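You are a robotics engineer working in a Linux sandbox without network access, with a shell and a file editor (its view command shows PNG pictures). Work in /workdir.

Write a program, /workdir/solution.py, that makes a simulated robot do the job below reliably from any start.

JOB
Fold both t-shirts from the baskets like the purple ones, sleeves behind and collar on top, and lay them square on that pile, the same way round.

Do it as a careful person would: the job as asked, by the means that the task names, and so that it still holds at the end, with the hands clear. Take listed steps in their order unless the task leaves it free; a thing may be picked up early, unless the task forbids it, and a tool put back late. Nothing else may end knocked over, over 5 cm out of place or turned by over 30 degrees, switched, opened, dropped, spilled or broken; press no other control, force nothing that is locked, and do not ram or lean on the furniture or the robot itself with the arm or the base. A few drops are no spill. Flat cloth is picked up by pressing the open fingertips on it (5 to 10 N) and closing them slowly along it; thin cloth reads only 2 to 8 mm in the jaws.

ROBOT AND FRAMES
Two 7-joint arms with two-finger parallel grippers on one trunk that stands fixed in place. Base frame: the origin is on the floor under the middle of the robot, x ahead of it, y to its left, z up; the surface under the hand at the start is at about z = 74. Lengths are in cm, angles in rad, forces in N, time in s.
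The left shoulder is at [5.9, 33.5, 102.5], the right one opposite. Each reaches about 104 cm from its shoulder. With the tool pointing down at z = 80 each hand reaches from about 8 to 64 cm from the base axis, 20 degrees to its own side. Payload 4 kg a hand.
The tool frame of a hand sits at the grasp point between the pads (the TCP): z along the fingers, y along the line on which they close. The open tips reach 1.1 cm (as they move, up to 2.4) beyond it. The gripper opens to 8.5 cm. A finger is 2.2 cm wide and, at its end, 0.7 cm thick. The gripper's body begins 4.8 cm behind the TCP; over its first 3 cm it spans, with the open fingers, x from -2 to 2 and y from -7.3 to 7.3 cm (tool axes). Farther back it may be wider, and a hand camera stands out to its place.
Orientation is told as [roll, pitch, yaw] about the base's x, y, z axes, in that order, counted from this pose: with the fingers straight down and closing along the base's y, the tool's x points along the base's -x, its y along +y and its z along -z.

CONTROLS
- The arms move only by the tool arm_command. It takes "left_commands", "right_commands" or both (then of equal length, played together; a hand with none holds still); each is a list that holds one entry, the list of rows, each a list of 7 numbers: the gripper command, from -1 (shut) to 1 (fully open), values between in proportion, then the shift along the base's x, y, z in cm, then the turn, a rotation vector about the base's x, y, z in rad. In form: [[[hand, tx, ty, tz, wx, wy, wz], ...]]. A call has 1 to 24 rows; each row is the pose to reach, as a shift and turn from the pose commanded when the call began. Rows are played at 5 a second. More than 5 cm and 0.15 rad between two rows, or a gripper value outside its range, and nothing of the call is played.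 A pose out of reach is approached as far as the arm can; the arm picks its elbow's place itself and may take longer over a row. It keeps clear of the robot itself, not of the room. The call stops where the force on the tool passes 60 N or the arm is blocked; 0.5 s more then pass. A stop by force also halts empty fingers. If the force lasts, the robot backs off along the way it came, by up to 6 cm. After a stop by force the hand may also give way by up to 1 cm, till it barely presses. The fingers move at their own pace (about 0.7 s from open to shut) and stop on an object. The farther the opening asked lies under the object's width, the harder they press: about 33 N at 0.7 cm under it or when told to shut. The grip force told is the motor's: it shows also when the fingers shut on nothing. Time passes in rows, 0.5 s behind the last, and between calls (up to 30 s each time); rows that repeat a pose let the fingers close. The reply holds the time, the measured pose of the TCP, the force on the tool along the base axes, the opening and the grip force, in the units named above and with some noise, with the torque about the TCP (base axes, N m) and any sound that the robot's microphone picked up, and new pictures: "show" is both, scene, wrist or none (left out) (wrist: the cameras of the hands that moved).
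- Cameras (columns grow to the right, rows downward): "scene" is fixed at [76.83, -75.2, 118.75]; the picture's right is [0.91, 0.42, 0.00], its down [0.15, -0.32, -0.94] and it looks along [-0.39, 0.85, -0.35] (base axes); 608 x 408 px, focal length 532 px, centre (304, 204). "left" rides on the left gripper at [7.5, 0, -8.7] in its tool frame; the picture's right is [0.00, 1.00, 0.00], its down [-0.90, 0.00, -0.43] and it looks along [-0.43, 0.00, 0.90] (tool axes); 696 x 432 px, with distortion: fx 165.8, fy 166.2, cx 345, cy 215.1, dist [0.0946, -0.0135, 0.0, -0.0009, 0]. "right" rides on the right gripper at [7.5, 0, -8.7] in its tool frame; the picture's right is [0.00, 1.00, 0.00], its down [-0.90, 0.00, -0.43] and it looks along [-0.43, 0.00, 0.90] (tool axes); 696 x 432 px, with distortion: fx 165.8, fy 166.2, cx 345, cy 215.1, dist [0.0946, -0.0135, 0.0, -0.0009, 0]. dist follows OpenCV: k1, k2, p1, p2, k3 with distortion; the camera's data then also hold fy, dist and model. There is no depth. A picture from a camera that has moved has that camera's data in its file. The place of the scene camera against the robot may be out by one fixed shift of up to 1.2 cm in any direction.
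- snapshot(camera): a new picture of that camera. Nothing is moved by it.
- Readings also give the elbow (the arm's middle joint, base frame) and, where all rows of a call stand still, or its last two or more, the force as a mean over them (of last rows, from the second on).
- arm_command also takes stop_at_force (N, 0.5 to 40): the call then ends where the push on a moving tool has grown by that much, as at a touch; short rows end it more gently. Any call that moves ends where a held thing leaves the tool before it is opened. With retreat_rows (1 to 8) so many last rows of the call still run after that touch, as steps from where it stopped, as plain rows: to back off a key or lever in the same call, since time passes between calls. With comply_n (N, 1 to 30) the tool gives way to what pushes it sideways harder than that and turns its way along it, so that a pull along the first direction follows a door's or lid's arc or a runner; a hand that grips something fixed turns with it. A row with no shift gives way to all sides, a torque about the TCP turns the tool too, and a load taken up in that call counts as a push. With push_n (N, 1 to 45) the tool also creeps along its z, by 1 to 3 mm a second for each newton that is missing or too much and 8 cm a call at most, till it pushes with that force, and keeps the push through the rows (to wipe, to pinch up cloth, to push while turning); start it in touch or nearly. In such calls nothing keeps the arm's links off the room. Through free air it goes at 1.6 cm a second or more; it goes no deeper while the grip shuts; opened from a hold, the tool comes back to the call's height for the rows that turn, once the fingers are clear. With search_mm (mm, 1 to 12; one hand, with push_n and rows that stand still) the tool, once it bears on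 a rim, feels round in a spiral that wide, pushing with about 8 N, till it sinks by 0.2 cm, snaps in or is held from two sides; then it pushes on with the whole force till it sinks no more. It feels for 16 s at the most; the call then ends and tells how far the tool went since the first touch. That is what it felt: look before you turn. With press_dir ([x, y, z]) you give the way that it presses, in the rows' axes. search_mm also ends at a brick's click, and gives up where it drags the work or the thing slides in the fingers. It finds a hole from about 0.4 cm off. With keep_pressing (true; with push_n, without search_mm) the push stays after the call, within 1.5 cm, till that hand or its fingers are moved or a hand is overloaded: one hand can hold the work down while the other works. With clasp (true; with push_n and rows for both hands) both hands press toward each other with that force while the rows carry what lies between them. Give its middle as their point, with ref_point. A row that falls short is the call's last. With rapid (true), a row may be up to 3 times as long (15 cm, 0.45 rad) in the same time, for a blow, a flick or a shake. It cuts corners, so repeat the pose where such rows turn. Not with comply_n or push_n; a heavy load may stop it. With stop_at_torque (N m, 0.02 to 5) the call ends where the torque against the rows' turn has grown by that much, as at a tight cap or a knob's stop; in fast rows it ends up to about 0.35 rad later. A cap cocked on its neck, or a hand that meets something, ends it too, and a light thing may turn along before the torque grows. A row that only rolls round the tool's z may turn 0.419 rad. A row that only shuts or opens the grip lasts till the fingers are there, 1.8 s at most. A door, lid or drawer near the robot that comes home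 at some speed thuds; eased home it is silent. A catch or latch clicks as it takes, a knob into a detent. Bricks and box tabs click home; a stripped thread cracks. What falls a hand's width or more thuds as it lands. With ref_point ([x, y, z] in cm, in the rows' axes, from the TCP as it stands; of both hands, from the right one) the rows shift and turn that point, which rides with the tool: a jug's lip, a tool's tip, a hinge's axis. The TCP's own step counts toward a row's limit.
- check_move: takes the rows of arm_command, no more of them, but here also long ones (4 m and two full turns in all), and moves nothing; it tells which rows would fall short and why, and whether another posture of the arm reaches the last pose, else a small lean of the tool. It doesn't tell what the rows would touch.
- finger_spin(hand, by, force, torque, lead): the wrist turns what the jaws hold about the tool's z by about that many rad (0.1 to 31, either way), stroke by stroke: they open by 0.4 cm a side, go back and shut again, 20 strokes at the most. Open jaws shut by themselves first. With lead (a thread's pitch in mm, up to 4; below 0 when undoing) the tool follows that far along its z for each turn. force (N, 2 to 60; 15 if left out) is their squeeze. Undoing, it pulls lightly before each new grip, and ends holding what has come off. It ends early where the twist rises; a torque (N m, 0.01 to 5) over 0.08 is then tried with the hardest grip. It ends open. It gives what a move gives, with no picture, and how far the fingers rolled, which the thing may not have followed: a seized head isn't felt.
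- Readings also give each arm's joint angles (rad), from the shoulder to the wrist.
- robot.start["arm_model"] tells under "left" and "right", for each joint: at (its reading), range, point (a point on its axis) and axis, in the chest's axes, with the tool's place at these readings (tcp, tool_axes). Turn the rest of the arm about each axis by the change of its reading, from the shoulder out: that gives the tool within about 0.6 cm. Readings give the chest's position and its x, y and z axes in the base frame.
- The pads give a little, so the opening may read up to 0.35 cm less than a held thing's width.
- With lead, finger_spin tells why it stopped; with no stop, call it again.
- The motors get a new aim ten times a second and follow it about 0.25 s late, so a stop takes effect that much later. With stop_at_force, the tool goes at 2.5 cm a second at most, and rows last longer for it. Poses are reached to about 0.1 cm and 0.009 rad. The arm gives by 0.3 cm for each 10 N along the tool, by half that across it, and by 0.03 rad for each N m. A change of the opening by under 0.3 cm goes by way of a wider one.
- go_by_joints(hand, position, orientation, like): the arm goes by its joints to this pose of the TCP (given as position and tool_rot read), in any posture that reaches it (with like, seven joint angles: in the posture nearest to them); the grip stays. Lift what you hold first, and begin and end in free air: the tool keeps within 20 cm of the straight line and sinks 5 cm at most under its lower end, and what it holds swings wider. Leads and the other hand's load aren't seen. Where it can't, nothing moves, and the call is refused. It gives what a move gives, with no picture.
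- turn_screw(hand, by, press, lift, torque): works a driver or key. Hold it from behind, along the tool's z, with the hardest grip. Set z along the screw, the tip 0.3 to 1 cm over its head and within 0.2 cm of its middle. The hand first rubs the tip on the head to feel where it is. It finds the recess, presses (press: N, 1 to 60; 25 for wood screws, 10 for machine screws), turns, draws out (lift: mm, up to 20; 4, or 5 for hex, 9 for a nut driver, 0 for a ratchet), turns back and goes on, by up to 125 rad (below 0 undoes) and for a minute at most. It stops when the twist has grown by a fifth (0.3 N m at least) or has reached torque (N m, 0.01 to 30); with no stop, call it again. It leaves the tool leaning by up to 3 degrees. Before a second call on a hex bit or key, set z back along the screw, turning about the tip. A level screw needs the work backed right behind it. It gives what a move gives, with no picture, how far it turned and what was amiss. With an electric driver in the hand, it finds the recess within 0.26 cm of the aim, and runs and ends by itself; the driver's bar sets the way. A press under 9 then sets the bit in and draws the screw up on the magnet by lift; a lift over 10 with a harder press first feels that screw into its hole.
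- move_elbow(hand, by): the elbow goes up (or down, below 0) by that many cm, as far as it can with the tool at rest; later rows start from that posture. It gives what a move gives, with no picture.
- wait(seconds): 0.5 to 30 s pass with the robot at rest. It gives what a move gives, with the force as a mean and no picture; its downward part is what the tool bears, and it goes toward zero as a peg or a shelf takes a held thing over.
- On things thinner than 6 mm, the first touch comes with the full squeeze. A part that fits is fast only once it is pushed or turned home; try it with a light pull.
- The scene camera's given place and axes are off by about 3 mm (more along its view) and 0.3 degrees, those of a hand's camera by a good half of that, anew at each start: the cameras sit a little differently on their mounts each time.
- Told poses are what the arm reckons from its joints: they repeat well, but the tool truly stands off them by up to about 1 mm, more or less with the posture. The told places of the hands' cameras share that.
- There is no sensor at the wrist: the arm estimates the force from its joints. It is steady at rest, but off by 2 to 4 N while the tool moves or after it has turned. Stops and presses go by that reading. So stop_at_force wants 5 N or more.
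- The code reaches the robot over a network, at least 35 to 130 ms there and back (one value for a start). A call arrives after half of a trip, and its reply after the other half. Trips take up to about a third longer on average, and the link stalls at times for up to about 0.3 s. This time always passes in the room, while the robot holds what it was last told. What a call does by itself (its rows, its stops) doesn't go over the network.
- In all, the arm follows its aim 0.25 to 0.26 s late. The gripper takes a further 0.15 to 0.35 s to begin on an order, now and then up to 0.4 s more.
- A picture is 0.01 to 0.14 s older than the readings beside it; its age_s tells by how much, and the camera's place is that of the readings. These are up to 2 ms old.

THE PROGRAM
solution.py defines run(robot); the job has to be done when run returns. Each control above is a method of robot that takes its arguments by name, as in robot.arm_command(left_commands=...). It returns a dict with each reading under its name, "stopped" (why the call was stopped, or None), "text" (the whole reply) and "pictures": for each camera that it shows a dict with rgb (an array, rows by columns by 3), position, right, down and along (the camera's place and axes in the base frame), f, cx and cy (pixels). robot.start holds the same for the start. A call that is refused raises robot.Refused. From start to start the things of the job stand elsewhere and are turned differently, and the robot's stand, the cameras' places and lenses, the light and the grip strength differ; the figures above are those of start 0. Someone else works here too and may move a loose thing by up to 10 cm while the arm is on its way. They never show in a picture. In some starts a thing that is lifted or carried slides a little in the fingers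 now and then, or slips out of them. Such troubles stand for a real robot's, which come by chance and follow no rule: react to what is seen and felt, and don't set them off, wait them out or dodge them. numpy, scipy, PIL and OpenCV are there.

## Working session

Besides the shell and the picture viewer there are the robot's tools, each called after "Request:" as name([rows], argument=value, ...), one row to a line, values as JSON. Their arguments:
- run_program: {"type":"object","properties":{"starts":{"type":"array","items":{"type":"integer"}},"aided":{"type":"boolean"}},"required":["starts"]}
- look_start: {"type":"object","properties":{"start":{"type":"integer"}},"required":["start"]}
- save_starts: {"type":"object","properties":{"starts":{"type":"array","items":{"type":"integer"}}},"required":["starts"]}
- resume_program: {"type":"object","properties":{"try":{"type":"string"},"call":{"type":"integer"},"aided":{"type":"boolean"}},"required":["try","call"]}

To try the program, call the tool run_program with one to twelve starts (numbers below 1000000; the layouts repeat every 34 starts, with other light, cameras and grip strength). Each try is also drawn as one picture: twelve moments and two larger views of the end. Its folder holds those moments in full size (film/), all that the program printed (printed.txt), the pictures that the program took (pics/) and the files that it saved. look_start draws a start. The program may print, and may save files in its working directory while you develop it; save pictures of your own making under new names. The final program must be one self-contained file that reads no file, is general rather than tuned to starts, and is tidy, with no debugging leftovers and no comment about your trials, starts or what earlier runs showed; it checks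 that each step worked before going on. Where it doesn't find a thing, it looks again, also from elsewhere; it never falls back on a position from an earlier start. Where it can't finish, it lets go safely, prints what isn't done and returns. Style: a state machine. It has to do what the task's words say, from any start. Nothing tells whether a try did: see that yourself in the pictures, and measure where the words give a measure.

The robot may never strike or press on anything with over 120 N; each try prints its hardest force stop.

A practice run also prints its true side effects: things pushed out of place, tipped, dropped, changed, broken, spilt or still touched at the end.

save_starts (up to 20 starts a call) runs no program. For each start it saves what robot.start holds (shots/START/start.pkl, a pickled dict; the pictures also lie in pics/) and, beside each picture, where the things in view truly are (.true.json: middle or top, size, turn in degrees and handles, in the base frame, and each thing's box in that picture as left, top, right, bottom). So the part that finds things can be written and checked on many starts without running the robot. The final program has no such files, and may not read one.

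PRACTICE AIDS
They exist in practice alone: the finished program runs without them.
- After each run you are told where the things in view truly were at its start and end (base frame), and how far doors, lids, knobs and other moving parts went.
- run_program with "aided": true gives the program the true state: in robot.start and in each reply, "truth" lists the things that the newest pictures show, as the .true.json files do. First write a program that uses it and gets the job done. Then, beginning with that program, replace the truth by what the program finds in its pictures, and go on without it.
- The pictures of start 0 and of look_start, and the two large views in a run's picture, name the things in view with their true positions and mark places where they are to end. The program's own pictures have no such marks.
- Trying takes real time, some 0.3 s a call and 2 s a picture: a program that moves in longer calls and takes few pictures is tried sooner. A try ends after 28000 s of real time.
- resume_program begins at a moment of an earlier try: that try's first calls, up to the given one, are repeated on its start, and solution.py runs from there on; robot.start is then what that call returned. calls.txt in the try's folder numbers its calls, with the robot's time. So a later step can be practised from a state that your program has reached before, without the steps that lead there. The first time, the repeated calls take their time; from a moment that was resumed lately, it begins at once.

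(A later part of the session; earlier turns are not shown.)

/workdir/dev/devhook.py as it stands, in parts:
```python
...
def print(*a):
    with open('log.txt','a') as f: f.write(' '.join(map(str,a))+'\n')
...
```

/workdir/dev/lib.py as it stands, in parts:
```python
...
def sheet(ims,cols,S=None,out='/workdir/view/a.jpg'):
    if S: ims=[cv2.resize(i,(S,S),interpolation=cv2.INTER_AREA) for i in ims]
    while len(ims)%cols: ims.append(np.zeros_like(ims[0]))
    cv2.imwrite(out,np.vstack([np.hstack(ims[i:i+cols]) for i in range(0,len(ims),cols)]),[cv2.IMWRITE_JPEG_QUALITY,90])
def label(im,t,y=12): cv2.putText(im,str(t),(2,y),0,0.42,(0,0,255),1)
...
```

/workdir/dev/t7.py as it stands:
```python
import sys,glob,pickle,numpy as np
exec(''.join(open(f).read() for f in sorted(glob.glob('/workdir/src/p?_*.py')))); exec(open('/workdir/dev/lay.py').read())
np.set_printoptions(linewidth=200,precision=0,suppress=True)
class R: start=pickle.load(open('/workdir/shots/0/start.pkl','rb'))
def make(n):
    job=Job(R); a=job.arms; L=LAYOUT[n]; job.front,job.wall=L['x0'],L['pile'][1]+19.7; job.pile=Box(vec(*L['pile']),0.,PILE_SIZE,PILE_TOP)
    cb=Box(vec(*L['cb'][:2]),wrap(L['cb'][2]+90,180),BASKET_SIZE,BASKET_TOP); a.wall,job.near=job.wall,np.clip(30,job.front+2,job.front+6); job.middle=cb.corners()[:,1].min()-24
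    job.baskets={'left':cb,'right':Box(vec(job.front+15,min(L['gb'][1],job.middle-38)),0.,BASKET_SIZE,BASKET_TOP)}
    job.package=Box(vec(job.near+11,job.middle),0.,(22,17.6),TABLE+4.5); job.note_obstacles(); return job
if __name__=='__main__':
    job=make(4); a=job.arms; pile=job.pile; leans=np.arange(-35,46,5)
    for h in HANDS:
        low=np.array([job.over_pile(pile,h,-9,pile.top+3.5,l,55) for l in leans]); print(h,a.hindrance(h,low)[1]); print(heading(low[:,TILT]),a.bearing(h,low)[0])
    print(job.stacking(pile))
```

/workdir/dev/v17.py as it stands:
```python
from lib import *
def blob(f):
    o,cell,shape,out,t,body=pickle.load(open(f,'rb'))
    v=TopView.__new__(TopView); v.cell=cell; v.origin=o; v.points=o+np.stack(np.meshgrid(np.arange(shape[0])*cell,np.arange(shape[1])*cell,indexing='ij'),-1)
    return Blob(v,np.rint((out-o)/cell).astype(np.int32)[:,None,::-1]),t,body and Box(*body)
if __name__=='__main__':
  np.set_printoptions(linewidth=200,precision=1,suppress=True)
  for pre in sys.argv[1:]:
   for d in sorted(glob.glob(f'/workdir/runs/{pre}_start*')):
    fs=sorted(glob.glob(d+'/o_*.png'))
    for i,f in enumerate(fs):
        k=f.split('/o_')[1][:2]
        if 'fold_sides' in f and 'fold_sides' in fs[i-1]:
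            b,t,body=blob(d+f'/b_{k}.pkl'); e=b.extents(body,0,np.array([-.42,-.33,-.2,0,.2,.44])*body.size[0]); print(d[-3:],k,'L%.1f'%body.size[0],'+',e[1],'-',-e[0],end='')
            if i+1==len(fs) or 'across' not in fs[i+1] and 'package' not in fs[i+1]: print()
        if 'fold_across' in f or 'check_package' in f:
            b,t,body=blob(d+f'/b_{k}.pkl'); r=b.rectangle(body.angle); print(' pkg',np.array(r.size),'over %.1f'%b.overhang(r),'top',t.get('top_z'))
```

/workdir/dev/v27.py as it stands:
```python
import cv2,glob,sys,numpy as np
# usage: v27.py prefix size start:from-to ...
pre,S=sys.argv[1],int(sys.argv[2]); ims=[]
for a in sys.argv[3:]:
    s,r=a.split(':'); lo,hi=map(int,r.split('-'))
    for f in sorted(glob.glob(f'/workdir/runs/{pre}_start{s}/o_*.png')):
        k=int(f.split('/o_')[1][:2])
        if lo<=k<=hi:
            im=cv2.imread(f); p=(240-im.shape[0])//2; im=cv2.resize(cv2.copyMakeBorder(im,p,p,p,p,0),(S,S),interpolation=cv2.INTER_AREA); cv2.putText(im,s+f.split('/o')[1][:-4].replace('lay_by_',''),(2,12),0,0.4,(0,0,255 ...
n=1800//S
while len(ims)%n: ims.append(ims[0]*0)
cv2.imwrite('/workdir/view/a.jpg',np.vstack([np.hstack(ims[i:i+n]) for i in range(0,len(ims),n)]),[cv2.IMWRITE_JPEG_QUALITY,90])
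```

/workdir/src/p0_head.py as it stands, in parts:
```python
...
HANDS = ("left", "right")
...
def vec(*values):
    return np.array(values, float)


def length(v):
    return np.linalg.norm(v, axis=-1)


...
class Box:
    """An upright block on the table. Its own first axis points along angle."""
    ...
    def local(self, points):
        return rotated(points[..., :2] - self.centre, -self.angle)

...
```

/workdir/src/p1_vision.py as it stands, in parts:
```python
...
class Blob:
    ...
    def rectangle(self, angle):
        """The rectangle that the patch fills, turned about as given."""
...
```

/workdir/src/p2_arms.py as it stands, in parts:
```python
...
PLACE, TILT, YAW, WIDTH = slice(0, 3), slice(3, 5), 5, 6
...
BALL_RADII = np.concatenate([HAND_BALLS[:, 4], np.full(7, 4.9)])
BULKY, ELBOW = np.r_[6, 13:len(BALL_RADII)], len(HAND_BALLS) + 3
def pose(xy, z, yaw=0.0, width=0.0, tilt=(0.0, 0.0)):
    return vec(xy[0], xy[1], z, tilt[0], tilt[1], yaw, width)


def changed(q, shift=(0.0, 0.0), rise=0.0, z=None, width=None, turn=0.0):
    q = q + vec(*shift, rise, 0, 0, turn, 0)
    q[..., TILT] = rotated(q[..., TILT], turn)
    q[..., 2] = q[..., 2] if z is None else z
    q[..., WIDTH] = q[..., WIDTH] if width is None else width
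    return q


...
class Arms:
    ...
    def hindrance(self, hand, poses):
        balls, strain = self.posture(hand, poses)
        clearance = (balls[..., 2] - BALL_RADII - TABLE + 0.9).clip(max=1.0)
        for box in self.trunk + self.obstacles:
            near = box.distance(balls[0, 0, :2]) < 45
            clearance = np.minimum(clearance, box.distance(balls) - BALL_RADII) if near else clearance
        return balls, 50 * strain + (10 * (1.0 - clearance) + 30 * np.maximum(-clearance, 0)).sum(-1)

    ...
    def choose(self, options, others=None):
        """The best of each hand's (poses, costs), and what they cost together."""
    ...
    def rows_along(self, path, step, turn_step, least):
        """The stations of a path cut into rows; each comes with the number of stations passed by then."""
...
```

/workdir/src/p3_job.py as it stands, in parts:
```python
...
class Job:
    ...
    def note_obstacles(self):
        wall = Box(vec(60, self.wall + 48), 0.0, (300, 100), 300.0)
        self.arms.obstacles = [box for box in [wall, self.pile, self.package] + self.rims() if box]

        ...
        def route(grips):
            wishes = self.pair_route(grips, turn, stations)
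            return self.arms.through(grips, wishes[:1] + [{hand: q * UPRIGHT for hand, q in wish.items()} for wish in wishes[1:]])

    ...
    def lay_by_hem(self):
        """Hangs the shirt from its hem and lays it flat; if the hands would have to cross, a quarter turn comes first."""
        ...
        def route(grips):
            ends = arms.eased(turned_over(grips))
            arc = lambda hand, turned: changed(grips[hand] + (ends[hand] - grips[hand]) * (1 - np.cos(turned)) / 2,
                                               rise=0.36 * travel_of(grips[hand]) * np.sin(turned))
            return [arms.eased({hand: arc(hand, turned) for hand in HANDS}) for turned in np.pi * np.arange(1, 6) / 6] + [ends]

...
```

```bash
cd /workdir/dev; cat > v30.py <<'E'
from v17 import *
ims=[]
for d in sorted(glob.glob(f'/workdir/runs/{sys.argv[1]}_start*')):
    fs=sorted(glob.glob(d+'/o_*.png'))
    for i,f in enumerate(fs):
        if 'check_package' in f and 'fold_sides' in fs[i-1]:
            a=cv2.imread(fs[i-1]); a=a[20:220,65:175]; b=cv2.imread(f); b=cv2.copyMakeBorder(b[:,17:127],28,28,0,0,0)
            im=cv2.resize(np.hstack([a,b]),(308,280),interpolation=cv2.INTER_CUBIC); label(im,d[-3:]+' '+f.split('/o_')[1][:2]); ims.append(im)
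            k=int(f.split('/o_')[1][:2]); o=''
            for j in (k-3,k-2,k-1,k):
                bl,t,body=blob(d+'/b_%02d.pkl'%j); 
                if j==k-3: body=blob(d+'/b_%02d.pkl'%k)[2]
                if 'own_corners' in t:
                    c=body.local(np.array(t['own_corners'][:2])); c=c[np.argsort(-c[:,1])] if j==k-3 else c[order]
                    if j==k-3: order=np.argsort(-body.local(np.array(t['own_corners'][:2]))[:,1])
                    o+=' | %5.1f %5.1f, %5.1f %5.1f'%tuple(c.ravel())
            r=bl.rectangle(body.angle); print(d[-3:],'%2d'%k,'L%.1f'%body.size[0],o,'pkg %.1f %.1f'%r.size,'top',t.get('top_z'))
sheet(ims,6)
E
python3 v30.py 020
```

```text
510 11 L42.2  |  17.3  13.1,  20.3 -13.4 |  17.8   5.3,  20.9 -12.9 |  17.9   5.1,  21.8  -4.6 | -13.4   7.4, -14.2  -3.6 pkg 22.7 18.9 top 80.2
510 25 L40.3  |  16.8  15.4,  17.9 -14.2 |  15.7   1.6,  17.8 -13.7 |  16.5   1.1,  18.7  -2.1 |  -8.3   0.9, -10.1  -2.7 pkg 23.2 19.1 top 79.0
512  7 L43.7  |  20.8  15.1,  21.0 -14.8 |  20.8   2.1,  21.2 -14.3 |  20.8   1.4,  20.9  -5.0 | -17.7   3.5, -16.9  -5.3 pkg 22.0 18.5 top 78.6
512 18 L44.6  |  21.5  14.9,  21.1 -15.8 |  20.7   0.8,  21.1 -15.1 |  21.0  -0.2,  20.8  -4.3 | -17.9   0.6, -16.8  -4.4 pkg 21.9 18.5 top 79.0
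514  9 L44.3  |  21.8  15.4,  21.4 -15.4 |  21.5   3.3,  21.3 -15.2 |  21.2   3.0,  21.0  -2.0 | -19.4   4.2, -18.3  -3.0 pkg 22.2 18.6 top 78.1
514 17 L44.1  |  21.2  15.7,  21.3 -15.0 |  20.7   2.6,  21.8 -14.1 |  20.4   2.4,  21.5  -1.7 | -18.3   2.6, -19.4  -1.3 pkg 21.0 19.2 top 77.4
516  7 L43.2  |  20.5  14.0,  20.9 -15.0 |  20.5   2.5,  20.9 -14.1 |  20.9   1.6,  18.8 -10.8 | -13.7   2.4, -14.7  -9.6 pkg 23.1 18.8 top 79.2
517  7 L43.5  |  20.9  15.7,  21.2 -14.3 |  19.7   2.9,  21.1 -13.6 |  20.0   2.5,  20.9  -3.9 | -18.7   3.6, -19.5  -4.1 pkg 21.2 18.9 top 78.0
517 15 L43.5  |  21.4  15.0,  21.7 -15.4 |  20.8   3.1,  22.0 -14.3 |  20.9   2.2,  21.8  -3.5 | -17.6   1.2, -18.1  -3.4 pkg 21.3 17.8 top 78.1
519  7 L43.5  |  21.6  15.2,  21.0 -14.7 |  21.6   2.8,  21.1 -13.3 |  21.6   2.3,  20.6  -3.0 | -18.8   1.3, -17.9  -5.1 pkg 21.4 19.0 top 78.2
519 20 L43.8  |  20.4  14.7,  21.9 -15.0 |  19.8   7.2,  21.9 -14.9 |  20.2   6.4,  21.7  -1.7 | -17.0   4.8, -17.9  -3.1 pkg 21.4 18.8 top 78.5
522  7 L43.6  |  21.4  15.0,  21.1 -15.5 |  21.1   2.9,  21.3 -14.5 |  21.1   2.2,  21.0  -1.6 | -18.6   2.4, -18.4  -2.8 pkg 20.8 18.7 top 77.5
522 15 L43.2  |  19.2  14.3,  21.5 -15.7 |  19.9   3.0,  21.8 -14.8 |  20.1   2.5,  21.7  -2.3 | -16.2   3.0, -18.2  -2.0 pkg 21.3 18.6 top 77.9
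526  7 L43.7  |  21.0  15.8,  21.8 -14.8 |  20.6   1.7,  22.4 -13.6 |  20.8   1.3,  21.8  -2.1 | -17.1   1.7, -16.8  -2.4 pkg 21.5 18.6 top 78.1
526 15 L43.5  |  20.8  15.7,  21.9 -15.3 |  20.3   3.3,  21.7 -15.1 |  20.8   2.0,  21.6  -2.2 | -17.9   2.5, -18.2  -1.5 pkg 21.3 18.2 top 78.0
528  7 L43.3  |  21.0  14.3,  21.5 -15.6 |  20.7   2.9,  21.7 -14.6 |  21.1   3.5,  21.3  -6.6 | -17.0   2.7, -18.4  -8.0 pkg 21.4 19.3 top 78.3
528 18 L43.8  |  19.9  15.0,  21.7 -15.1 |  19.3   1.5,  22.2 -13.7 |  19.9   1.3,  22.5  -5.6 | -11.9   1.1, -13.2  -7.2 pkg 23.0 18.9 top 79.7
533  9 L43.9  |  22.0  15.2,  21.5 -16.0 |  21.0   2.9,  22.2 -14.4 |  21.2   1.8,  22.0  -2.5 | -19.2   1.6, -19.4  -2.4 pkg 20.8 18.5 top 78.3
533 17 L43.9  |  20.7  15.9,  22.4 -15.7 |  21.0   3.3,  22.3 -15.5 |  20.9   3.2,  22.1  -2.4 | -19.1   3.9, -19.5  -2.0 pkg 21.0 18.5 top 77.6
537 14 L44.0  |  21.8  15.8,  21.7 -15.7 |  21.2   1.7,  21.9 -14.9 |  21.0   0.6,  20.7  -4.0 | -17.7   1.0, -16.2  -2.7 pkg 22.2 18.2 top 79.8
537 22 L43.2  |  21.6  15.2,  21.1 -15.8 |  21.1   1.8,  21.6 -14.7 |  21.0   1.3,  21.1  -2.7 | -17.2   1.5, -16.1  -3.4 pkg 22.6 18.6 top 79.2
540  7 L43.5  |  21.1  15.7,  21.9 -15.0 |  20.9   1.5,  22.2 -13.6 |  21.2   1.5,  21.8  -3.2 | -18.6   0.6, -14.9  -4.0 pkg 21.5 17.2 top 79.4
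```

View /workdir/view/a.jpg

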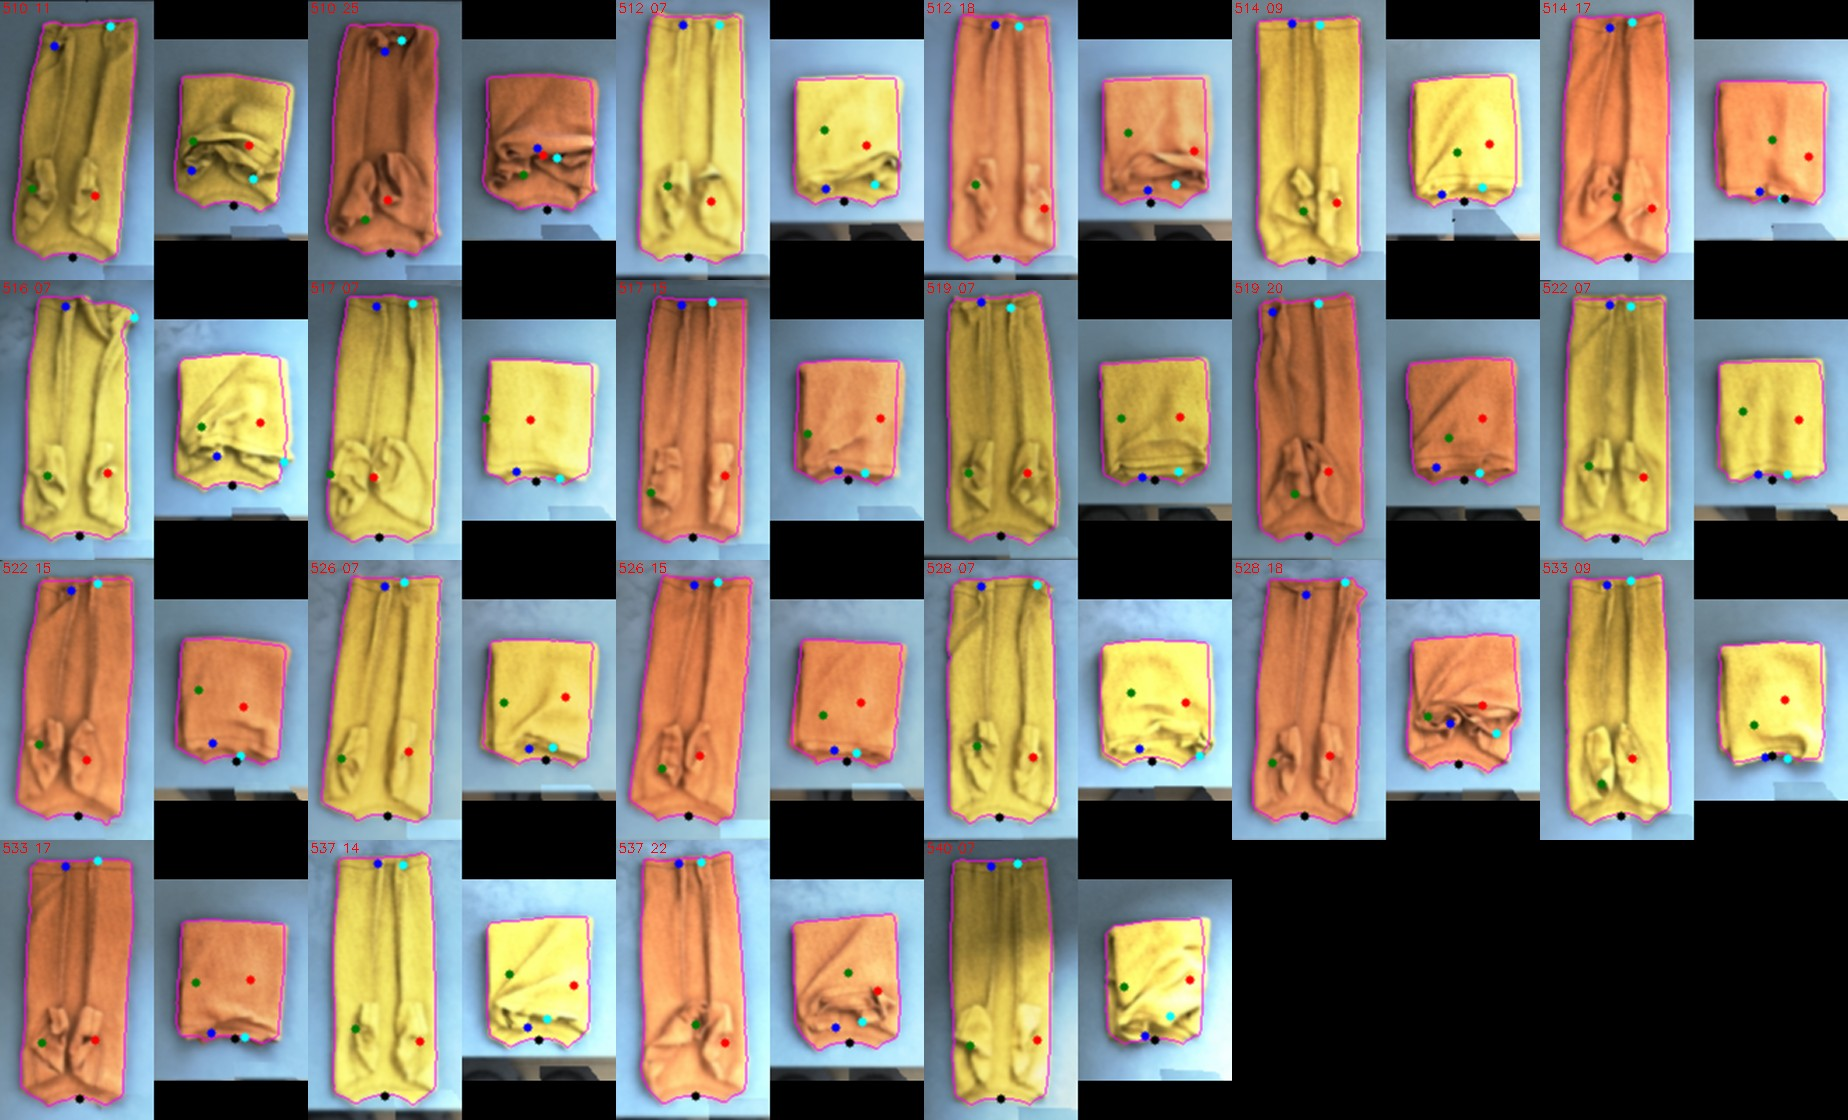

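```bash
cd /workdir; for s in 516 528 512 537 540 510 519 526; do echo == $s; awk '/^\[fold_sides/{p=1} /^\[check_package/{p=0} /^\[inspect/{p=0} p&&/grips/' runs/020_start$s/log.txt | sed "s/'//g; s/   grips //" | cut -c1-200 | tail -6; done
```

```text
== 516
{left: [88, 38, 74, 27, 0, 0, 3], right: [59, 42, 75, 41, 24, 30, 3]} end {left: [88, 27, 76, 28, 23, -6, 0], right: [59, 27, 76, 41, 25, 30, 0]}
{left: [88, 10, 75, 31, -11, -20, 3], right: [59, 5, 74, 12, 0, 0, 3]} end {left: [88, 16, 76, 32, -23, -16, 0], right: [59, 21, 76, 28, 1, 3, 0]}
{left: [90, 27, 75, 25, -22, 139, 3], right: [90, 16, 75, 40, 45, 49, 3]} end {left: [59, 28, 78, 34, -23, 137, 0], right: [58, 17, 78, 40, 45, 49, 0]}
{left: [88, 37, 74, 27, -1, -1, 3], right: [60, 45, 75, 40, 32, 39, 3]} end {left: [88, 26, 76, 28, 23, -7, 0], right: [59, 26, 76, 40, 32, 39, 0]}
{left: [88, 9, 75, 29, -6, -11, 3], right: [59, 3, 74, 15, 0, -1, 3]} end {left: [88, 18, 76, 30, -24, -6, 0], right: [59, 23, 76, 30, 1, 2, 0]}
{left: [89, 36, 75, 30, -3, -6, 3], right: [65, 41, 75, 40, 27, 34, 3]} end {left: [88, 27, 76, 33, 20, -12, 0], right: [64, 33, 76, 40, 27, 34, 0]}
== 528
{left: [92, 28, 75, 42, 0, 1, 3], right: [64, 31, 75, 41, 8, 11, 3]} end {left: [92, 17, 76, 43, 21, -9, 0], right: [64, 16, 76, 42, 22, 4, 0]}
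{left: [93, 0, 75, 40, -14, -19, 3], right: [64, -5, 74, 3, 0, 1, 3]} end {left: [93, 7, 76, 41, -50, -16, 0], right: [64, 11, 76, 12, -9, 1, 0]}
{left: [95, 19, 75, 35, -29, -39, 3], right: [95, 8, 75, 46, 39, 41, 3]} end {left: [62, 19, 78, 35, -29, -40, 0], right: [62, 8, 78, 46, 39, 41, 0]}
{left: [93, 27, 75, 42, -2, -3, 3], right: [64, 32, 75, 48, 6, 7, 3]} end {left: [93, 16, 76, 44, 18, -13, 0], right: [64, 17, 76, 50, 18, 0, 0]}
{left: [92, 0, 75, 39, -16, -23, 3], right: [63, -4, 74, 0, 0, -3, 3]} end {left: [92, 6, 76, 39, -49, -19, 0], right: [63, 11, 76, 9, -7, -3, 0]}
{left: [95, 18, 75, 35, -32, -42, 3], right: [94, 6, 75, 43, 33, 38, 3]} end {left: [63, 19, 78, 35, -32, -42, 0], right: [63, 7, 78, 43, 33, 38, 0]}
== 512
{left: [59, 13, 74, 18, 0, 0, 3], right: [88, 8, 75, 41, 7, 10, 3]} end {left: [59, -4, 76, 34, 15, -4, 0], right: [88, -2, 76, 43, 22, 3, 0]}
{left: [58, -26, 75, 34, -12, -20, 3], right: [88, -19, 75, 30, 0, 0, 3]} end {left: [59, -8, 76, 35, -24, -16, 0], right: [88, -11, 76, 36, -20, 7, 0]}
{left: [90, -1, 75, 28, -35, -51, 3], right: [90, -12, 75, 24, 27, 49, 3]} end {left: [55, -1, 78, 34, -36, -53, 0], right: [55, -11, 78, 32, 30, 52, 0]}
{left: [57, 12, 74, 18, 0, 1, 3], right: [87, 9, 75, 41, 8, 11, 3]} end {left: [58, -3, 76, 33, 21, -3, 0], right: [88, -2, 76, 42, 23, 4, 0]}
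{left: [58, -24, 75, 31, -11, -19, 3], right: [88, -19, 75, 30, 1, 1, 3]} end {left: [58, -11, 76, 32, -23, -15, 0], right: [88, -11, 76, 37, -19, 8, 0]}
{left: [89, -2, 75, 27, -32, -50, 3], right: [89, -12, 75, 23, 27, 50, 3]} end {left: [54, -2, 78, 34, -33, -53, 0], right: [54, -12, 78, 31, 29, 53, 0]}
== 537
{left: [57, 13, 74, 15, 0, 0, 3], right: [87, 8, 75, 38, 7, 10, 3]} end {left: [57, -4, 76, 31, 24, -4, 0], right: [87, -3, 76, 40, 22, 3, 0]}
{left: [57, -24, 75, 28, -10, -20, 3], right: [87, -20, 75, 30, 0, 0, 3]} end {left: [57, -10, 76, 29, -24, -17, 0], right: [87, -10, 76, 35, -19, 6, 0]}
{left: [88, -2, 75, 25, -30, -50, 3], right: [88, -12, 75, 21, 25, 50, 3]} end {left: [53, -2, 78, 34, -31, -52, 0], right: [53, -12, 78, 28, 25, 54, 0]}
{left: [59, 16, 74, 9, 0, 1, 3], right: [87, 9, 75, 41, 8, 11, 3]} end {left: [59, -6, 76, 35, 18, -1, 0], right: [88, -2, 76, 40, 24, 4, 0]}
{left: [59, -25, 75, 31, -11, -19, 3], right: [88, -19, 75, 33, 0, 1, 3]} end {left: [59, -9, 76, 32, -23, -15, 0], right: [88, -9, 76, 36, -19, 8, 0]}
{left: [89, 0, 75, 26, -29, -48, 3], right: [89, -10, 75, 24, 31, 52, 3]} end {left: [55, -1, 78, 35, -30, -51, 0], right: [56, -11, 78, 33, 32, 55, 0]}
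== 540
{left: [68, 54, 74, 0, 0, -2, 3], right: [39, 59, 75, 32, 51, 58, 3]} end {left: [67, 42, 76, 1, 25, -2, 0], right: [38, 47, 77, 32, 51, 58, 0]}
{left: [67, 26, 74, 0, 0, -2, 3], right: [38, 22, 74, 0, 6, -2, 3]} end {left: [67, 35, 76, 2, -23, -2, 0], right: [38, 36, 76, -1, 10, -2, 0]}
{left: [69, 45, 74, 0, -6, 90, 3], right: [69, 34, 75, 15, 42, 70, 3]} end {left: [32, 44, 77, 20, -32, 89, 0], right: [33, 34, 78, 31, 45, 78, 0]}
== 510
{left: [84, 29, 74, 27, -2, -4, 3], right: [56, 34, 75, 32, 9, 16, 3]} end {left: [83, 20, 76, 29, 21, -10, 0], right: [56, 22, 76, 33, 22, 13, 0]}
{left: [82, 2, 74, 22, -10, -24, 3], right: [54, -2, 74, 6, 0, -4, 3]} end {left: [83, 10, 76, 22, -46, -20, 0], right: [55, 17, 76, 17, -4, -2, 0]}
{left: [86, 20, 75, 17, -25, 123, 3], right: [85, 9, 75, 23, 31, 53, 3]} end {left: [54, 23, 78, 29, -26, 120, 0], right: [52, 13, 78, 37, 31, 58, 0]}
{left: [83, 29, 74, 21, -1, -2, 3], right: [57, 32, 74, 26, 9, 18, 3]} end {left: [83, 19, 76, 27, 15, -6, 0], right: [57, 22, 76, 27, 23, 15, 0]}
{left: [82, 2, 74, 24, -5, -12, 3], right: [56, -5, 74, 6, 0, -2, 3]} end {left: [82, 11, 76, 24, -42, -7, 0], right: [57, 17, 76, 19, -2, 0, 0]}
{left: [85, 20, 74, 15, -19, 128, 3], right: [85, 10, 75, 22, 36, 58, 3]} end {left: [57, 21, 77, 34, -21, 125, 0], right: [55, 11, 78, 34, 37, 63, 0]}
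== 519
{left: [54, 17, 74, 0, 0, -1, 3], right: [83, 10, 75, 31, 11, 19, 3]} end {left: [53, -2, 76, 24, 11, -1, 0], right: [83, 1, 76, 32, 23, 15, 0]}
{left: [54, 17, 74, 0, 0, -1, 3], right: [83, 10, 75, 31, 11, 19, 3]} end {left: [54, -2, 76, 26, 18, -1, 0], right: [83, 2, 76, 32, 23, 15, 0]}
{left: [53, 17, 74, 0, 0, 0, 3], right: [83, 10, 75, 31, 11, 20, 3]} end {left: [53, -2, 76, 26, 18, 0, 0], right: [83, 2, 76, 32, 24, 16, 0]}
{left: [53, 17, 74, 0, 0, 0, 3], right: [83, 10, 75, 31, 11, 20, 3]} end {left: [53, -2, 76, 26, 18, 0, 0], right: [83, 2, 76, 32, 24, 16, 0]}
{left: [54, -23, 74, 21, -4, -10, 3], right: [83, -17, 74, 27, 0, 0, 3]} end {left: [53, -5, 76, 21, -24, -6, 0], right: [83, -6, 76, 32, -19, 6, 0]}
{left: [84, 3, 75, 15, -26, -59, 3], right: [85, -8, 75, 15, 26, -119, 3]} end {left: [49, 2, 78, 31, -22, -64, 0], right: [49, -9, 78, 24, 26, -114, 0]}
== 526
{left: [79, 35, 74, 21, -1, -3, 3], right: [50, 41, 75, 24, 18, 37, 3]} end {left: [79, 24, 76, 23, 23, -8, 0], right: [50, 27, 76, 25, 23, 36, 0]}
{left: [78, 7, 74, 9, -6, -3, 3], right: [48, 4, 74, 0, 0, -3, 3]} end {left: [78, 16, 76, 11, -37, -2, 0], right: [49, 20, 76, 5, -2, -3, 0]}
{left: [81, 25, 74, 7, -5, 95, 3], right: [80, 15, 75, 16, 35, 65, 3]} end {left: [44, 28, 77, 10, -8, 94, 0], right: [44, 18, 78, 35, 36, 73, 0]}
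{left: [79, 35, 74, 18, -1, -4, 3], right: [51, 43, 75, 34, 24, 36, 3]} end {left: [79, 23, 76, 20, 23, -8, 0], right: [50, 27, 76, 34, 24, 36, 0]}
{left: [77, 7, 74, 15, -1, -4, 3], right: [48, 3, 74, 9, -1, -4, 3]} end {left: [78, 17, 76, 16, -26, -1, 0], right: [49, 23, 76, 14, 1, -2, 0]}
{left: [81, 25, 74, 6, -6, 94, 3], right: [79, 15, 75, 17, 35, 64, 3]} end {left: [44, 29, 77, 11, -15, 93, 0], right: [44, 19, 78, 36, 35, 71, 0]}
```

```bash
cd /workdir; python3 dev/v27.py 020 180 510:3-8 510:15-22 540:11-26; grep -B2 "TROUBLE" runs/020_start540/log.txt | cut -c1-300
```

```text
   grips {'left': [67, 54, 74, 0, 0, 2, 3], 'right': [68, 25, 74, 17, 21, 52, 3]} end {'left': [62, 25, 76, 10, -6, -90, 0], 'right': [32, 25, 76, 7, 6, -40, 0]}
   !! 226 arm_command stopped in row 23 (left hand): the arm was blocked (arm near the other arm); the commanded pose is now the measured one []
TROUBLE lay_by_hem Trouble('stopped in row 23 (left hand): the arm was blocked (arm near the other arm); the commanded pose is now the measured one') [[65, 55, 109, 14, 51, -64, 0], [41, 44, 109, 43, 37, -14, 0]]
--
   grips {'left': [68, 53, 74, 0, 0, 0, 3], 'right': [68, 25, 74, 17, 21, 50, 3]} end {'left': [61, 25, 76, 6, -6, -90, 0], 'right': [33, 25, 76, 7, 6, -40, 0]}
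   !! 274 arm_command None ["right hand out of reach, approached as far as the arm can: row 21 (row 21: the arm would meet the robot's body; short by 0.7 cm and 0.035 rad)"]
TROUBLE lay_by_hem Trouble('a hand fell short of its pose') [[64, 55, 110, 15, 52, -66, 0], [41, 44, 109, 44, 35, -15, 0]]
```

View /workdir/view/a.jpg

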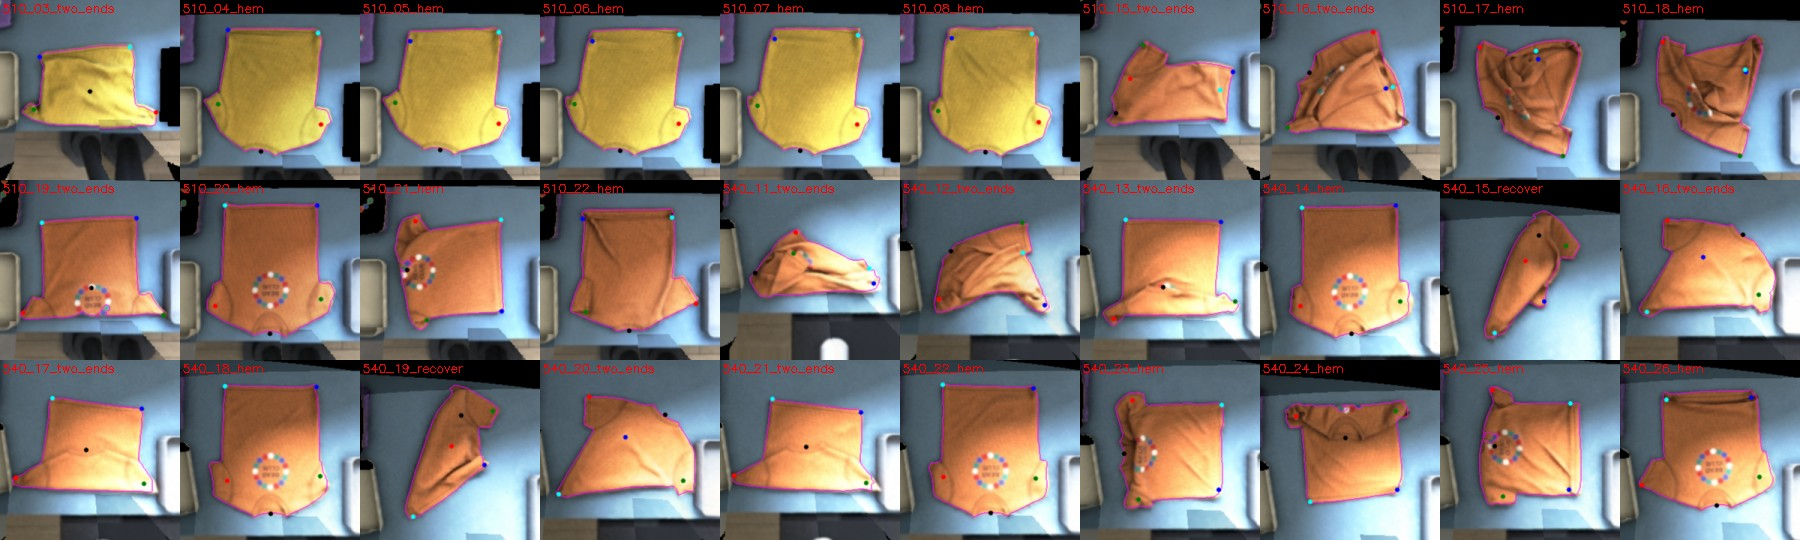

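```bash
cd /workdir; grep -A22 "seen 22 " runs/020_start540/log.txt | cut -c1-250; grep "seen [4-8] " runs/020_start510/log.txt | cut -c1-150; cat dev/v25.py; sed -n 1,80p dev/mock.py
```

```text
   seen 22 c[47.2 38.4] area 1408 rect [42.2 32.6] a-1.1 c[47.4 38.1] over 4.1 print True | top 76.7 open 0.91 neck [26.2, 38.0, 74.2]
[lay_by_hem] #317 t=780.4 real=5321 | [40.6, 53.8, 111.7] F[0.7, -2.2, 0.1] w8.49 | [35.4, 21.7, 110.9] F[-1.6, 0.7, 2.3] w8.49
   !! 318 check_move None ['left hand would fall short: row 16 (row 16: the arm would meet the other arm; short by 4.4 cm and 0.785 rad; another posture of the arm reaches the last pose)', 'right hand would fall short: row 16 (row 16: the arm would m
   !! 319 check_move None ['left hand would fall short: row 15 (row 15: the arm would meet the other arm; short by 7.0 cm and 0.768 rad; another posture of the arm reaches the last pose)', 'right hand would fall short: row 15 (row 15: the arm would m
   grips {'left': [68, 53, 74, 0, 0, -21, 3], 'right': [67, 25, 74, 18, 17, 29, 3]} end {'left': [61, 25, 76, 10, -6, -110, 0], 'right': [33, 25, 76, 0, -1, -60, 0]}
[inspect] #326 t=810.8 real=5468 | [61.0, 25.6, 85.7] F[-1.0, -3.2, -1.3] w3.57 | [32.5, 25.1, 85.6] F[0.4, 0.8, 0.1] w3.51
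   seen 23 c[45.4 41.1] area 1112 rect [31.7 33.1] a2.9 c[44.9 40.4] over 4.5 print True | top 78.6 open 0.74 neck [44.2, 56.4, 74.2]
[lay_by_hem] #329 t=815.5 real=5476 | [40.6, 53.7, 111.7] F[-0.5, -2.6, 1.3] w8.49 | [35.3, 21.8, 111.0] F[-2.1, 1.1, 2.0] w8.49
   !! 330 check_move None ['right hand would fall short: row 4, 5 (row 4: the arm would meet the other arm; short by 11.6 cm and 0.89 rad; another posture of the arm reaches the last pose)']
   !! 331 check_move None ['right hand would fall short: row 4, 5 (row 4: the arm would meet the other arm; short by 11.2 cm and 0.995 rad; another posture of the arm reaches the last pose)']
   !! 332 check_move None ['right hand would fall short: row 4, 5 (row 4: the arm would meet the other arm; short by 5.7 cm and 0.227 rad; another posture of the arm reaches the last pose)']
   !! 333 check_move None ['right hand would fall short: row 4, 5 (row 4: the arm would meet the other arm; short by 11.6 cm and 0.89 rad; another posture of the arm reaches the last pose)']
   grips {'left': [59, 58, 74, 17, -12, -34, 3], 'right': [27, 55, 75, 15, 33, 76, 3]} end {'left': [68, 54, 76, 13, 16, 50, 0], 'right': [68, 25, 76, 3, 38, 160, 0]}
[inspect] #340 t=849.0 real=5642 | [66.9, 53.1, 85.3] F[0.3, -1.5, 2.2] w3.51 | [67.4, 23.4, 85.4] F[-1.1, -1.4, -0.1] w3.57
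   seen 24 c[54.1 39.2] area 1054 rect [31.1 32. ] a5.1 c[53.2 38.5] over 4.9 print False | top 78.1 open 0.7 neck [57.9, 40.6, 74.6]
[lay_by_hem] #344 t=856.3 real=5655 | [40.6, 53.7, 111.7] F[-0.4, -0.2, -0.2] w8.52 | [35.3, 21.7, 111.0] F[-0.1, 0.0, 1.3] w8.52
   grips {'left': [38, 52, 74, 0, 0, 7, 3], 'right': [41, 25, 74, 0, 0, 17, 3]} end {'left': [61, 25, 76, 6, -2, -90, 0], 'right': [33, 25, 76, 0, 0, -80, 0]}
[inspect] #351 t=880.8 real=5820 | [60.6, 25.5, 85.6] F[-0.3, -3.0, 1.1] w3.48 | [33.2, 25.1, 85.4] F[0.1, 0.1, 2.0] w3.48
   seen 25 c[45.6 39.6] area 1052 rect [30.7 32.7] a-3.1 c[46.  39.2] over 4.5 print True | top 78.4 open 0.69 neck [46.8, 51.3, 74.2]
[lay_by_hem] #354 t=884.5 real=5828 | [40.6, 53.7, 111.7] F[0.4, -0.9, -0.8] w8.52 | [35.4, 21.7, 111.0] F[1.0, 0.8, 0.5] w8.52
   grips {'left': [60, 25, 74, 18, -16, -41, 3], 'right': [31, 26, 74, 25, -10, -21, 3]} end {'left': [68, 54, 76, 15, 18, 50, 0], 'right': [68, 25, 76, 9, 25, 70, 0]}
[inspect] #361 t=912.4 real=6009 | [67.0, 53.1, 85.2] F[-1.0, -1.3, 0.7] w3.57 | [67.0, 23.8, 85.2] F[0.4, -0.8, 0.7] w3.57
   seen 26 c[50.  39.6] area 1320 rect [37.4 34.2] a-3.6 c[50.7 39.3] over 6.0 print True | top 77.7 open 0.87 neck [31.5, 37.3, 74.2]
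   seen 4 c[65.3 16. ] area 1346 rect [40.2 32.5] a-2.8 c[65.7 16.3] over 5.4 print False | top 76.8 open 0.9 neck [44.8, 19.1, 74.2]
   seen 5 c[65.3 16. ] area 1327 rect [39.4 32.7] a-3.0 c[65.6 16.2] over 5.4 print False | top 76.7 open 0.89 neck [45.2, 19.2, 74.2]
   seen 6 c[65.7 16.5] area 1332 rect [39.9 32.7] a-3.9 c[66.1 16.7] over 4.7 print False | top 76.9 open 0.89 neck [45.5, 19.7, 74.2]
   seen 7 c[65.6 16. ] area 1330 rect [40.1 32.9] a-4.3 c[65.8 16.2] over 4.1 print False | top 76.9 open 0.89 neck [45.3, 19.4, 74.2]
   seen 8 c[65.1 16.1] area 1332 rect [40.6 32.1] a0.5 c[65.6 16.3] over 4.3 print False | top 77.2 open 0.9 neck [44.5, 17.7, 74.2]
# gaps between the arms (my ball model) at calls that fell short, and the least gaps at calls that did not
import pickle,glob,re,sys,numpy as np
exec(''.join(open(f).read() for f in sorted(glob.glob('/workdir/src/p[012]_*.py')))); exec(open('/workdir/dev/model.py').read())
class R: pass
def chain(model,j):
    P,A=np.array(model['point']),unit(np.array(model['axis'])); T,s,C=np.eye(3),np.zeros(3),[]
    for p,sp in zip(P,Rotation.from_rotvec(A*(np.array(j)-model['at'])[:,None]).as_matrix()):
        C.append(T@p+s); T,s=T@sp,s+T@(p-sp@p)
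    return np.array(C)+(0,0,102.48)
out=[]
for pre in sys.argv[1:]:
  for d in sorted(glob.glob(f'/workdir/runs/{pre}_start*')):
    try: rec=pickle.load(open(d+'/rec.pkl','rb'))
    except Exception: continue
    st=[(int(m.group(2)),m.group(1)) for m in re.finditer(r'^\[(\w+)\] #(\d+)',open(d+'/log.txt').read(),re.M)]
    for n,k,kw,rep in rec:
        if k!='arm_command': continue
        r=R(); r.start=dict(rep,arm_model=MODEL); a=Arms(r); B={}
        for h in HANDS:
            q=a.at[h].copy(); q[6]=rep[h+'_gripper_width']; b=a.posture(h,q[None])[0][0]; sh=a.shoulder[h]; el=np.array(rep[h+'_elbow']); wr=b[len(HAND_BALLS)-2]
            b[len(HAND_BALLS):]=[sh+(el-sh)*p for p in (.4,.6,.8,1)]+[el+(wr-el)*p for p in (.25,.5,.75)]; B[h]=b
        G=length(B['left'][BULKY,None]-B['right'][BULKY])-BALL_RADII[BULKY,None]-BALL_RADII[BULKY]; i,j=np.unravel_index(G.argmin(),G.shape)
        sh=[l for l in rep['text'].split('\n') if 'short' in l or 'clear' in l]
        out.append((round(G.min(),1),d[-3:],n,[x for x in st if x[0]<n][-1][1],int(BULKY[i]),int(BULKY[j]),(sh[0][:170] if sh else '')))
out.sort()
for o in out[:28]: print(*o)
print('...'); 
for o in out[28:]:
    if o[-1]: print(*o)
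"""Kinematics-only stand-in for the robot: dry-runs motion code."""
import numpy as np, pickle, json, sys, os, runpy
from scipy.spatial.transform import Rotation as Rot
exec(open('/workdir/dev/lay.py').read())
RT=np.diag([-1.,1.,-1.])
def rv(v):
    a=np.linalg.norm(v)
    if a<1e-12: return np.eye(3)
    k=v/a; K=np.array([[0,-k[2],k[1]],[k[2],0,-k[0]],[-k[1],k[0],0]])
    return np.eye(3)+np.sin(a)*K+(1-np.cos(a))*K@K
class Arm:
    def __init__(s,m,chest):
        s.at=np.array(m['at']); s.pt=np.array(m['point'])+chest; s.ax=np.array(m['axis']); s.ax/=np.linalg.norm(s.ax,axis=1)[:,None]
        s.rng=np.array(m['range']); s.tcp=np.array(m['tcp'])+chest; s.R=Rot.from_matrix(np.array(m['tool_axes']).T).as_matrix(); s.j=s.at.copy()
    def fk(s,j):
        R=np.eye(3); t=np.zeros(3); P=[]; Z=[]
        for i in range(7):
            P.append(R@s.pt[i]+t); Z.append(R@s.ax[i]); Q=rv(s.ax[i]*(j[i]-s.at[i]))
            t=t+R@(s.pt[i]-Q@s.pt[i]); R=R@Q
        return R@s.tcp+t,R@s.R,np.array(P),np.array(Z)
    def ik(s,p,R,j=None,its=30,pull=0.0):
        j=s.j.copy() if j is None else j.copy()
        for it in range(its):
            c,M,P,Z=s.fk(j); e=np.r_[p-c,30*Rot.from_matrix(R@M.T).as_rotvec()]
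            if it>1 and np.linalg.norm(e)<0.02: break
            J=np.vstack([np.cross(Z,c-P).T,30*Z.T]); Ji=J.T@np.linalg.inv(J@J.T+0.5*np.eye(6))
            d=Ji@e
            if it<2: d+=(np.eye(7)-Ji@J)@(-pull*np.array([0,0,1,0,1,0,0])*j)
            d*=min(1,0.3/max(np.abs(d).max(),1e-9)); j=np.clip(j+d,s.rng[:,0],s.rng[:,1])
        c,M,P,Z=s.fk(j)
        return j,np.linalg.norm(p-c),Rot.from_matrix(R@M.T).magnitude()
class Refused(Exception): pass
def segd(a,b,c,d):
    t=np.linspace(0,1,9)[:,None]; X=a+(b-a)*t; Y=c+(d-c)*t
    return np.linalg.norm(X[:,None]-Y[None],axis=2).min()
class Mock:
    Refused=Refused
    def __init__(s,n):
        s.start=pickle.load(open(f'/workdir/shots/{n%34}/start.pkl','rb')); th={}
        for c in ('scene','right','left'):
            for t in json.load(open(f'/workdir/shots/{n%34}/pics/000_{c}.true.json'))['things']: th[t['name']]=t
        s.th=th; s.start['truth']=list(th.values())
        s.arm={h:Arm(s.start['arm_model'][h],np.array(s.start['chest position'])) for h in ('left','right')}
        s.g={'left':1,'right':1}; s.t=0; s.warn=set(); s.wall=LAYOUT[n%34]['pile'][1]+17; s.n=0; s.W={}; s.J2={}
    def reply(s,stopped=None,text=''):
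        r={'time':round(s.t,1),'stopped':stopped,'text':text,'pictures':s.start['pictures'],'truth':s.start['truth']}
        for h,a in s.arm.items():
            p,R,P,Z=a.fk(a.j)
            r.update({h+'_position':p.round(2).tolist(),h+'_tool_rot':Rot.from_matrix(R@RT.T).as_euler('xyz').round(3).tolist(),h+'_ft_force':[0,0,0],
              h+'_gripper_width':round(max(0.4,4.25*(1+s.g[h])),2),h+'_finger_force':20 if s.g[h]<-0.9 else 0,h+'_elbow':P[3].round(1).tolist(),h+'_joint angles':a.j.round(3).tolist()})
        return r
    def segs(s,h):
        p,R,P,Z=s.arm[h].fk(s.arm[h].j)
        return [(P[1],P[3],5),(P[3],P[5],4.7),(P[5],p-12*R[:,2],4.7),(p-12*R[:,2],p-2*R[:,2],3.5),(p+R@[7.5,0,-8.7],p+R@[5,0,-12],2.2)]
    def check(s):
        L,Rr=s.segs('left'),s.segs('right')
        d=min(segd(a,b,c,e)-r-q for a,b,r in L for c,e,q in Rr)
        if d<1: s.warn.add(f"call {s.n}: arms close {d:.0f}")
        w=[max(a[1],b[1])+(r+2 if i<2 else r)-s.wall-3 for i,(a,b,r) in enumerate(L)]
        for h in s.arm:
            j=s.arm[h].j
            if j[1]<0.0: s.J2[s.n]=min(s.J2.get(s.n,0),round(float(j[1]),2))
        if max(w)>0: s.W[s.n]=max(s.W.get(s.n,(0,0)),(round(max(w),1),int(np.argmax(w))))
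        for S in (L,Rr):
            if min(min(a[2],b[2])-r for a,b,r in S[:3]+S[4:])<75: s.warn.add(f'call {s.n}: table')
    def arm_command(s,left_commands=None,right_commands=None,**kw):
        s.n+=1; C={h:np.array(c[0]) for h,c in (('left',left_commands),('right',right_commands)) if c}; B={}
        k=3 if kw.get('rapid') else 1
        for h,c in C.items():
            if not 1<=len(c)<=24: raise Refused('rows')
            prev=np.zeros(7)
            for r in c:
                if np.linalg.norm(r[1:4]-prev[1:4])>5*k or Rot.from_matrix(rv(r[4:])@rv(prev[4:]).T).magnitude()>0.15*k or abs(r[0])>1: raise Refused('step')
                prev=r
            B[h]=s.arm[h].fk(s.arm[h].j)[:2]
        for i in range(len(c)):
            s.t+=0.2
            for h,c in C.items():
                a=s.arm[h]; a.j,e,w=a.ik(B[h][0]+c[i,1:4],rv(c[i,4:])@B[h][1]); s.g[h]=c[i,0]
                if e>0.5 or w>0.03:
```

```bash
cd /workdir/dev; cat > t9.py <<'E'
from t7 import *
import t7
def evaluate(n,hem_of,face_up,stations_of=None,verbose=False):
    job=make(n); a=job.arms; job.package=None; job.note_obstacles(); job.hem=hem_of(job); job.face_up=face_up; out={}
    a.at={'left':pose((job.near+15,job.middle+11),110,0,8.5),'right':pose((job.near+10,job.middle-15),110,0,8.5)}
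    def carry(choices,route,*x,**k):
        g,c=a.choose(choices[0]); g={h:changed(q,width=0) for h,q in g.items()}; path=route(g); a.at=dict(g)
        rows=[s for s,_ in a.rows_along(path,4.4,0.14,1)]; B={};Hd={}
        for h in HANDS: B[h],Hd[h]=a.hindrance(h,np.array([s[h] for s in rows]))
        G=(length(B['left'][:,BULKY,None]-B['right'][:,None,BULKY])-BALL_RADII[BULKY,None]-BALL_RADII[BULKY]).min((1,2))
        out.update(c=c,gap=G.min(),hind=max(Hd[h].max() for h in HANDS),tilt=max(length(s[h][TILT]) for s in rows for h in HANDS),rows=len(rows),g=g,end=path[-1])
        if verbose:
            for s in [g]+path: print(s['left'],s['right'])
    job.carry=carry; job.drop_ends=lambda *a:None
    if stations_of: job.quarter=stations_of
    job.lay_by_hem(); return job,out
far=lambda job:Box(vec(job.near+43,job.middle),0.,(0,30.5))
side=lambda job:Box(vec(job.near+22,job.middle-15),-90.,(0,30.5))
if __name__=='__main__':
    evaluate(30,far,True,verbose=True)
    for n in (30,7,26,8,12,4,2,18):
        o=''
        for hem in (far,side):
            job,r=evaluate(n,hem,True); o+=' | c %.0f gap %.1f hind %.0f tilt %.0f rows %d'%(r['c'],r['gap'],r['hind'],r['tilt'],r['rows'])
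        print(n,job.near,'%.0f'%job.middle,o)
E
python3 t9.py
```

```text
[67. 53. 74.  0.  0.  0.  0.] [67. 25. 74. 18. 15. 40.  0.]
[67. 53. 86.  0.  0.  0.  0.] [67. 25. 86. 21. 18. 40.  0.]
[ 67.  54.  92.   2.  -1. -15.   0.] [60. 28. 92. 23. 18. 25.  0.]
[ 67.  55.  97.   4.  -1. -30.   0.] [53. 32. 97. 26. 18. 10.  0.]
[ 67.  56. 102.   6.  -2. -45.   0.] [ 47.  36. 102.  29.  18.  -5.   0.]
[ 64.  55. 111.  20.   4. -68.   0.] [ 40.  44. 111.  22.  40. -28.   0.]
[ 62.  53. 119.  34.   9. -90.   0.] [ 32.  53. 119.  15.  57. -50.   0.]
[ 62.  53. 112.  31.   8. -90.   0.] [ 32.  53. 112.  15.  57. -50.   0.]
[ 62.  54. 105.  23.   6. -90.   0.] [ 32.  54. 105.  15.  57. -50.   0.]
[ 62.  44.  95.  19.   2. -90.   0.] [ 32.  44.  95.  10.  37. -50.   0.]
[ 62.  35.  86.  15.  -2. -90.   0.] [ 32.  35.  86.   4.  18. -50.   0.]
[ 62.  25.  76.  10.  -6. -90.   0.] [ 32.  25.  76.  -2.  -1. -50.   0.]
30 25.0 39  | c 49 gap 5.5 hind 5 tilt 59 rows 38 | c 69 gap 5.9 hind 48 tilt 36 rows 39
7 25.0 33  | c 28 gap 5.6 hind 24 tilt 52 rows 38 | c 47 gap 6.0 hind 81 tilt 29 rows 39
26 36.0 24  | c 46 gap 4.2 hind 5 tilt 44 rows 38 | c 60 gap 13.9 hind 30 tilt 35 rows 35
8 46.0 26  | c 114 gap 3.1 hind 5 tilt 57 rows 37 | c 369 gap 9.3 hind 56 tilt 64 rows 35
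12 31.0 12  | c 17 gap 6.1 hind 23 tilt 27 rows 36 | c 25 gap 5.9 hind 62 tilt 13 rows 35
4 30.0 -4  | c 31 gap 7.3 hind 5 tilt 30 rows 36 | c 18 gap 5.3 hind 48 tilt 12 rows 34
2 46.0 -6  | c 99 gap 7.8 hind 5 tilt 55 rows 36 | c 151 gap 2.0 hind 7 tilt 45 rows 36
18 51.0 13  | c 120 gap 5.8 hind 5 tilt 68 rows 35 | c 306 gap 4.3 hind 12 tilt 64 rows 34
```

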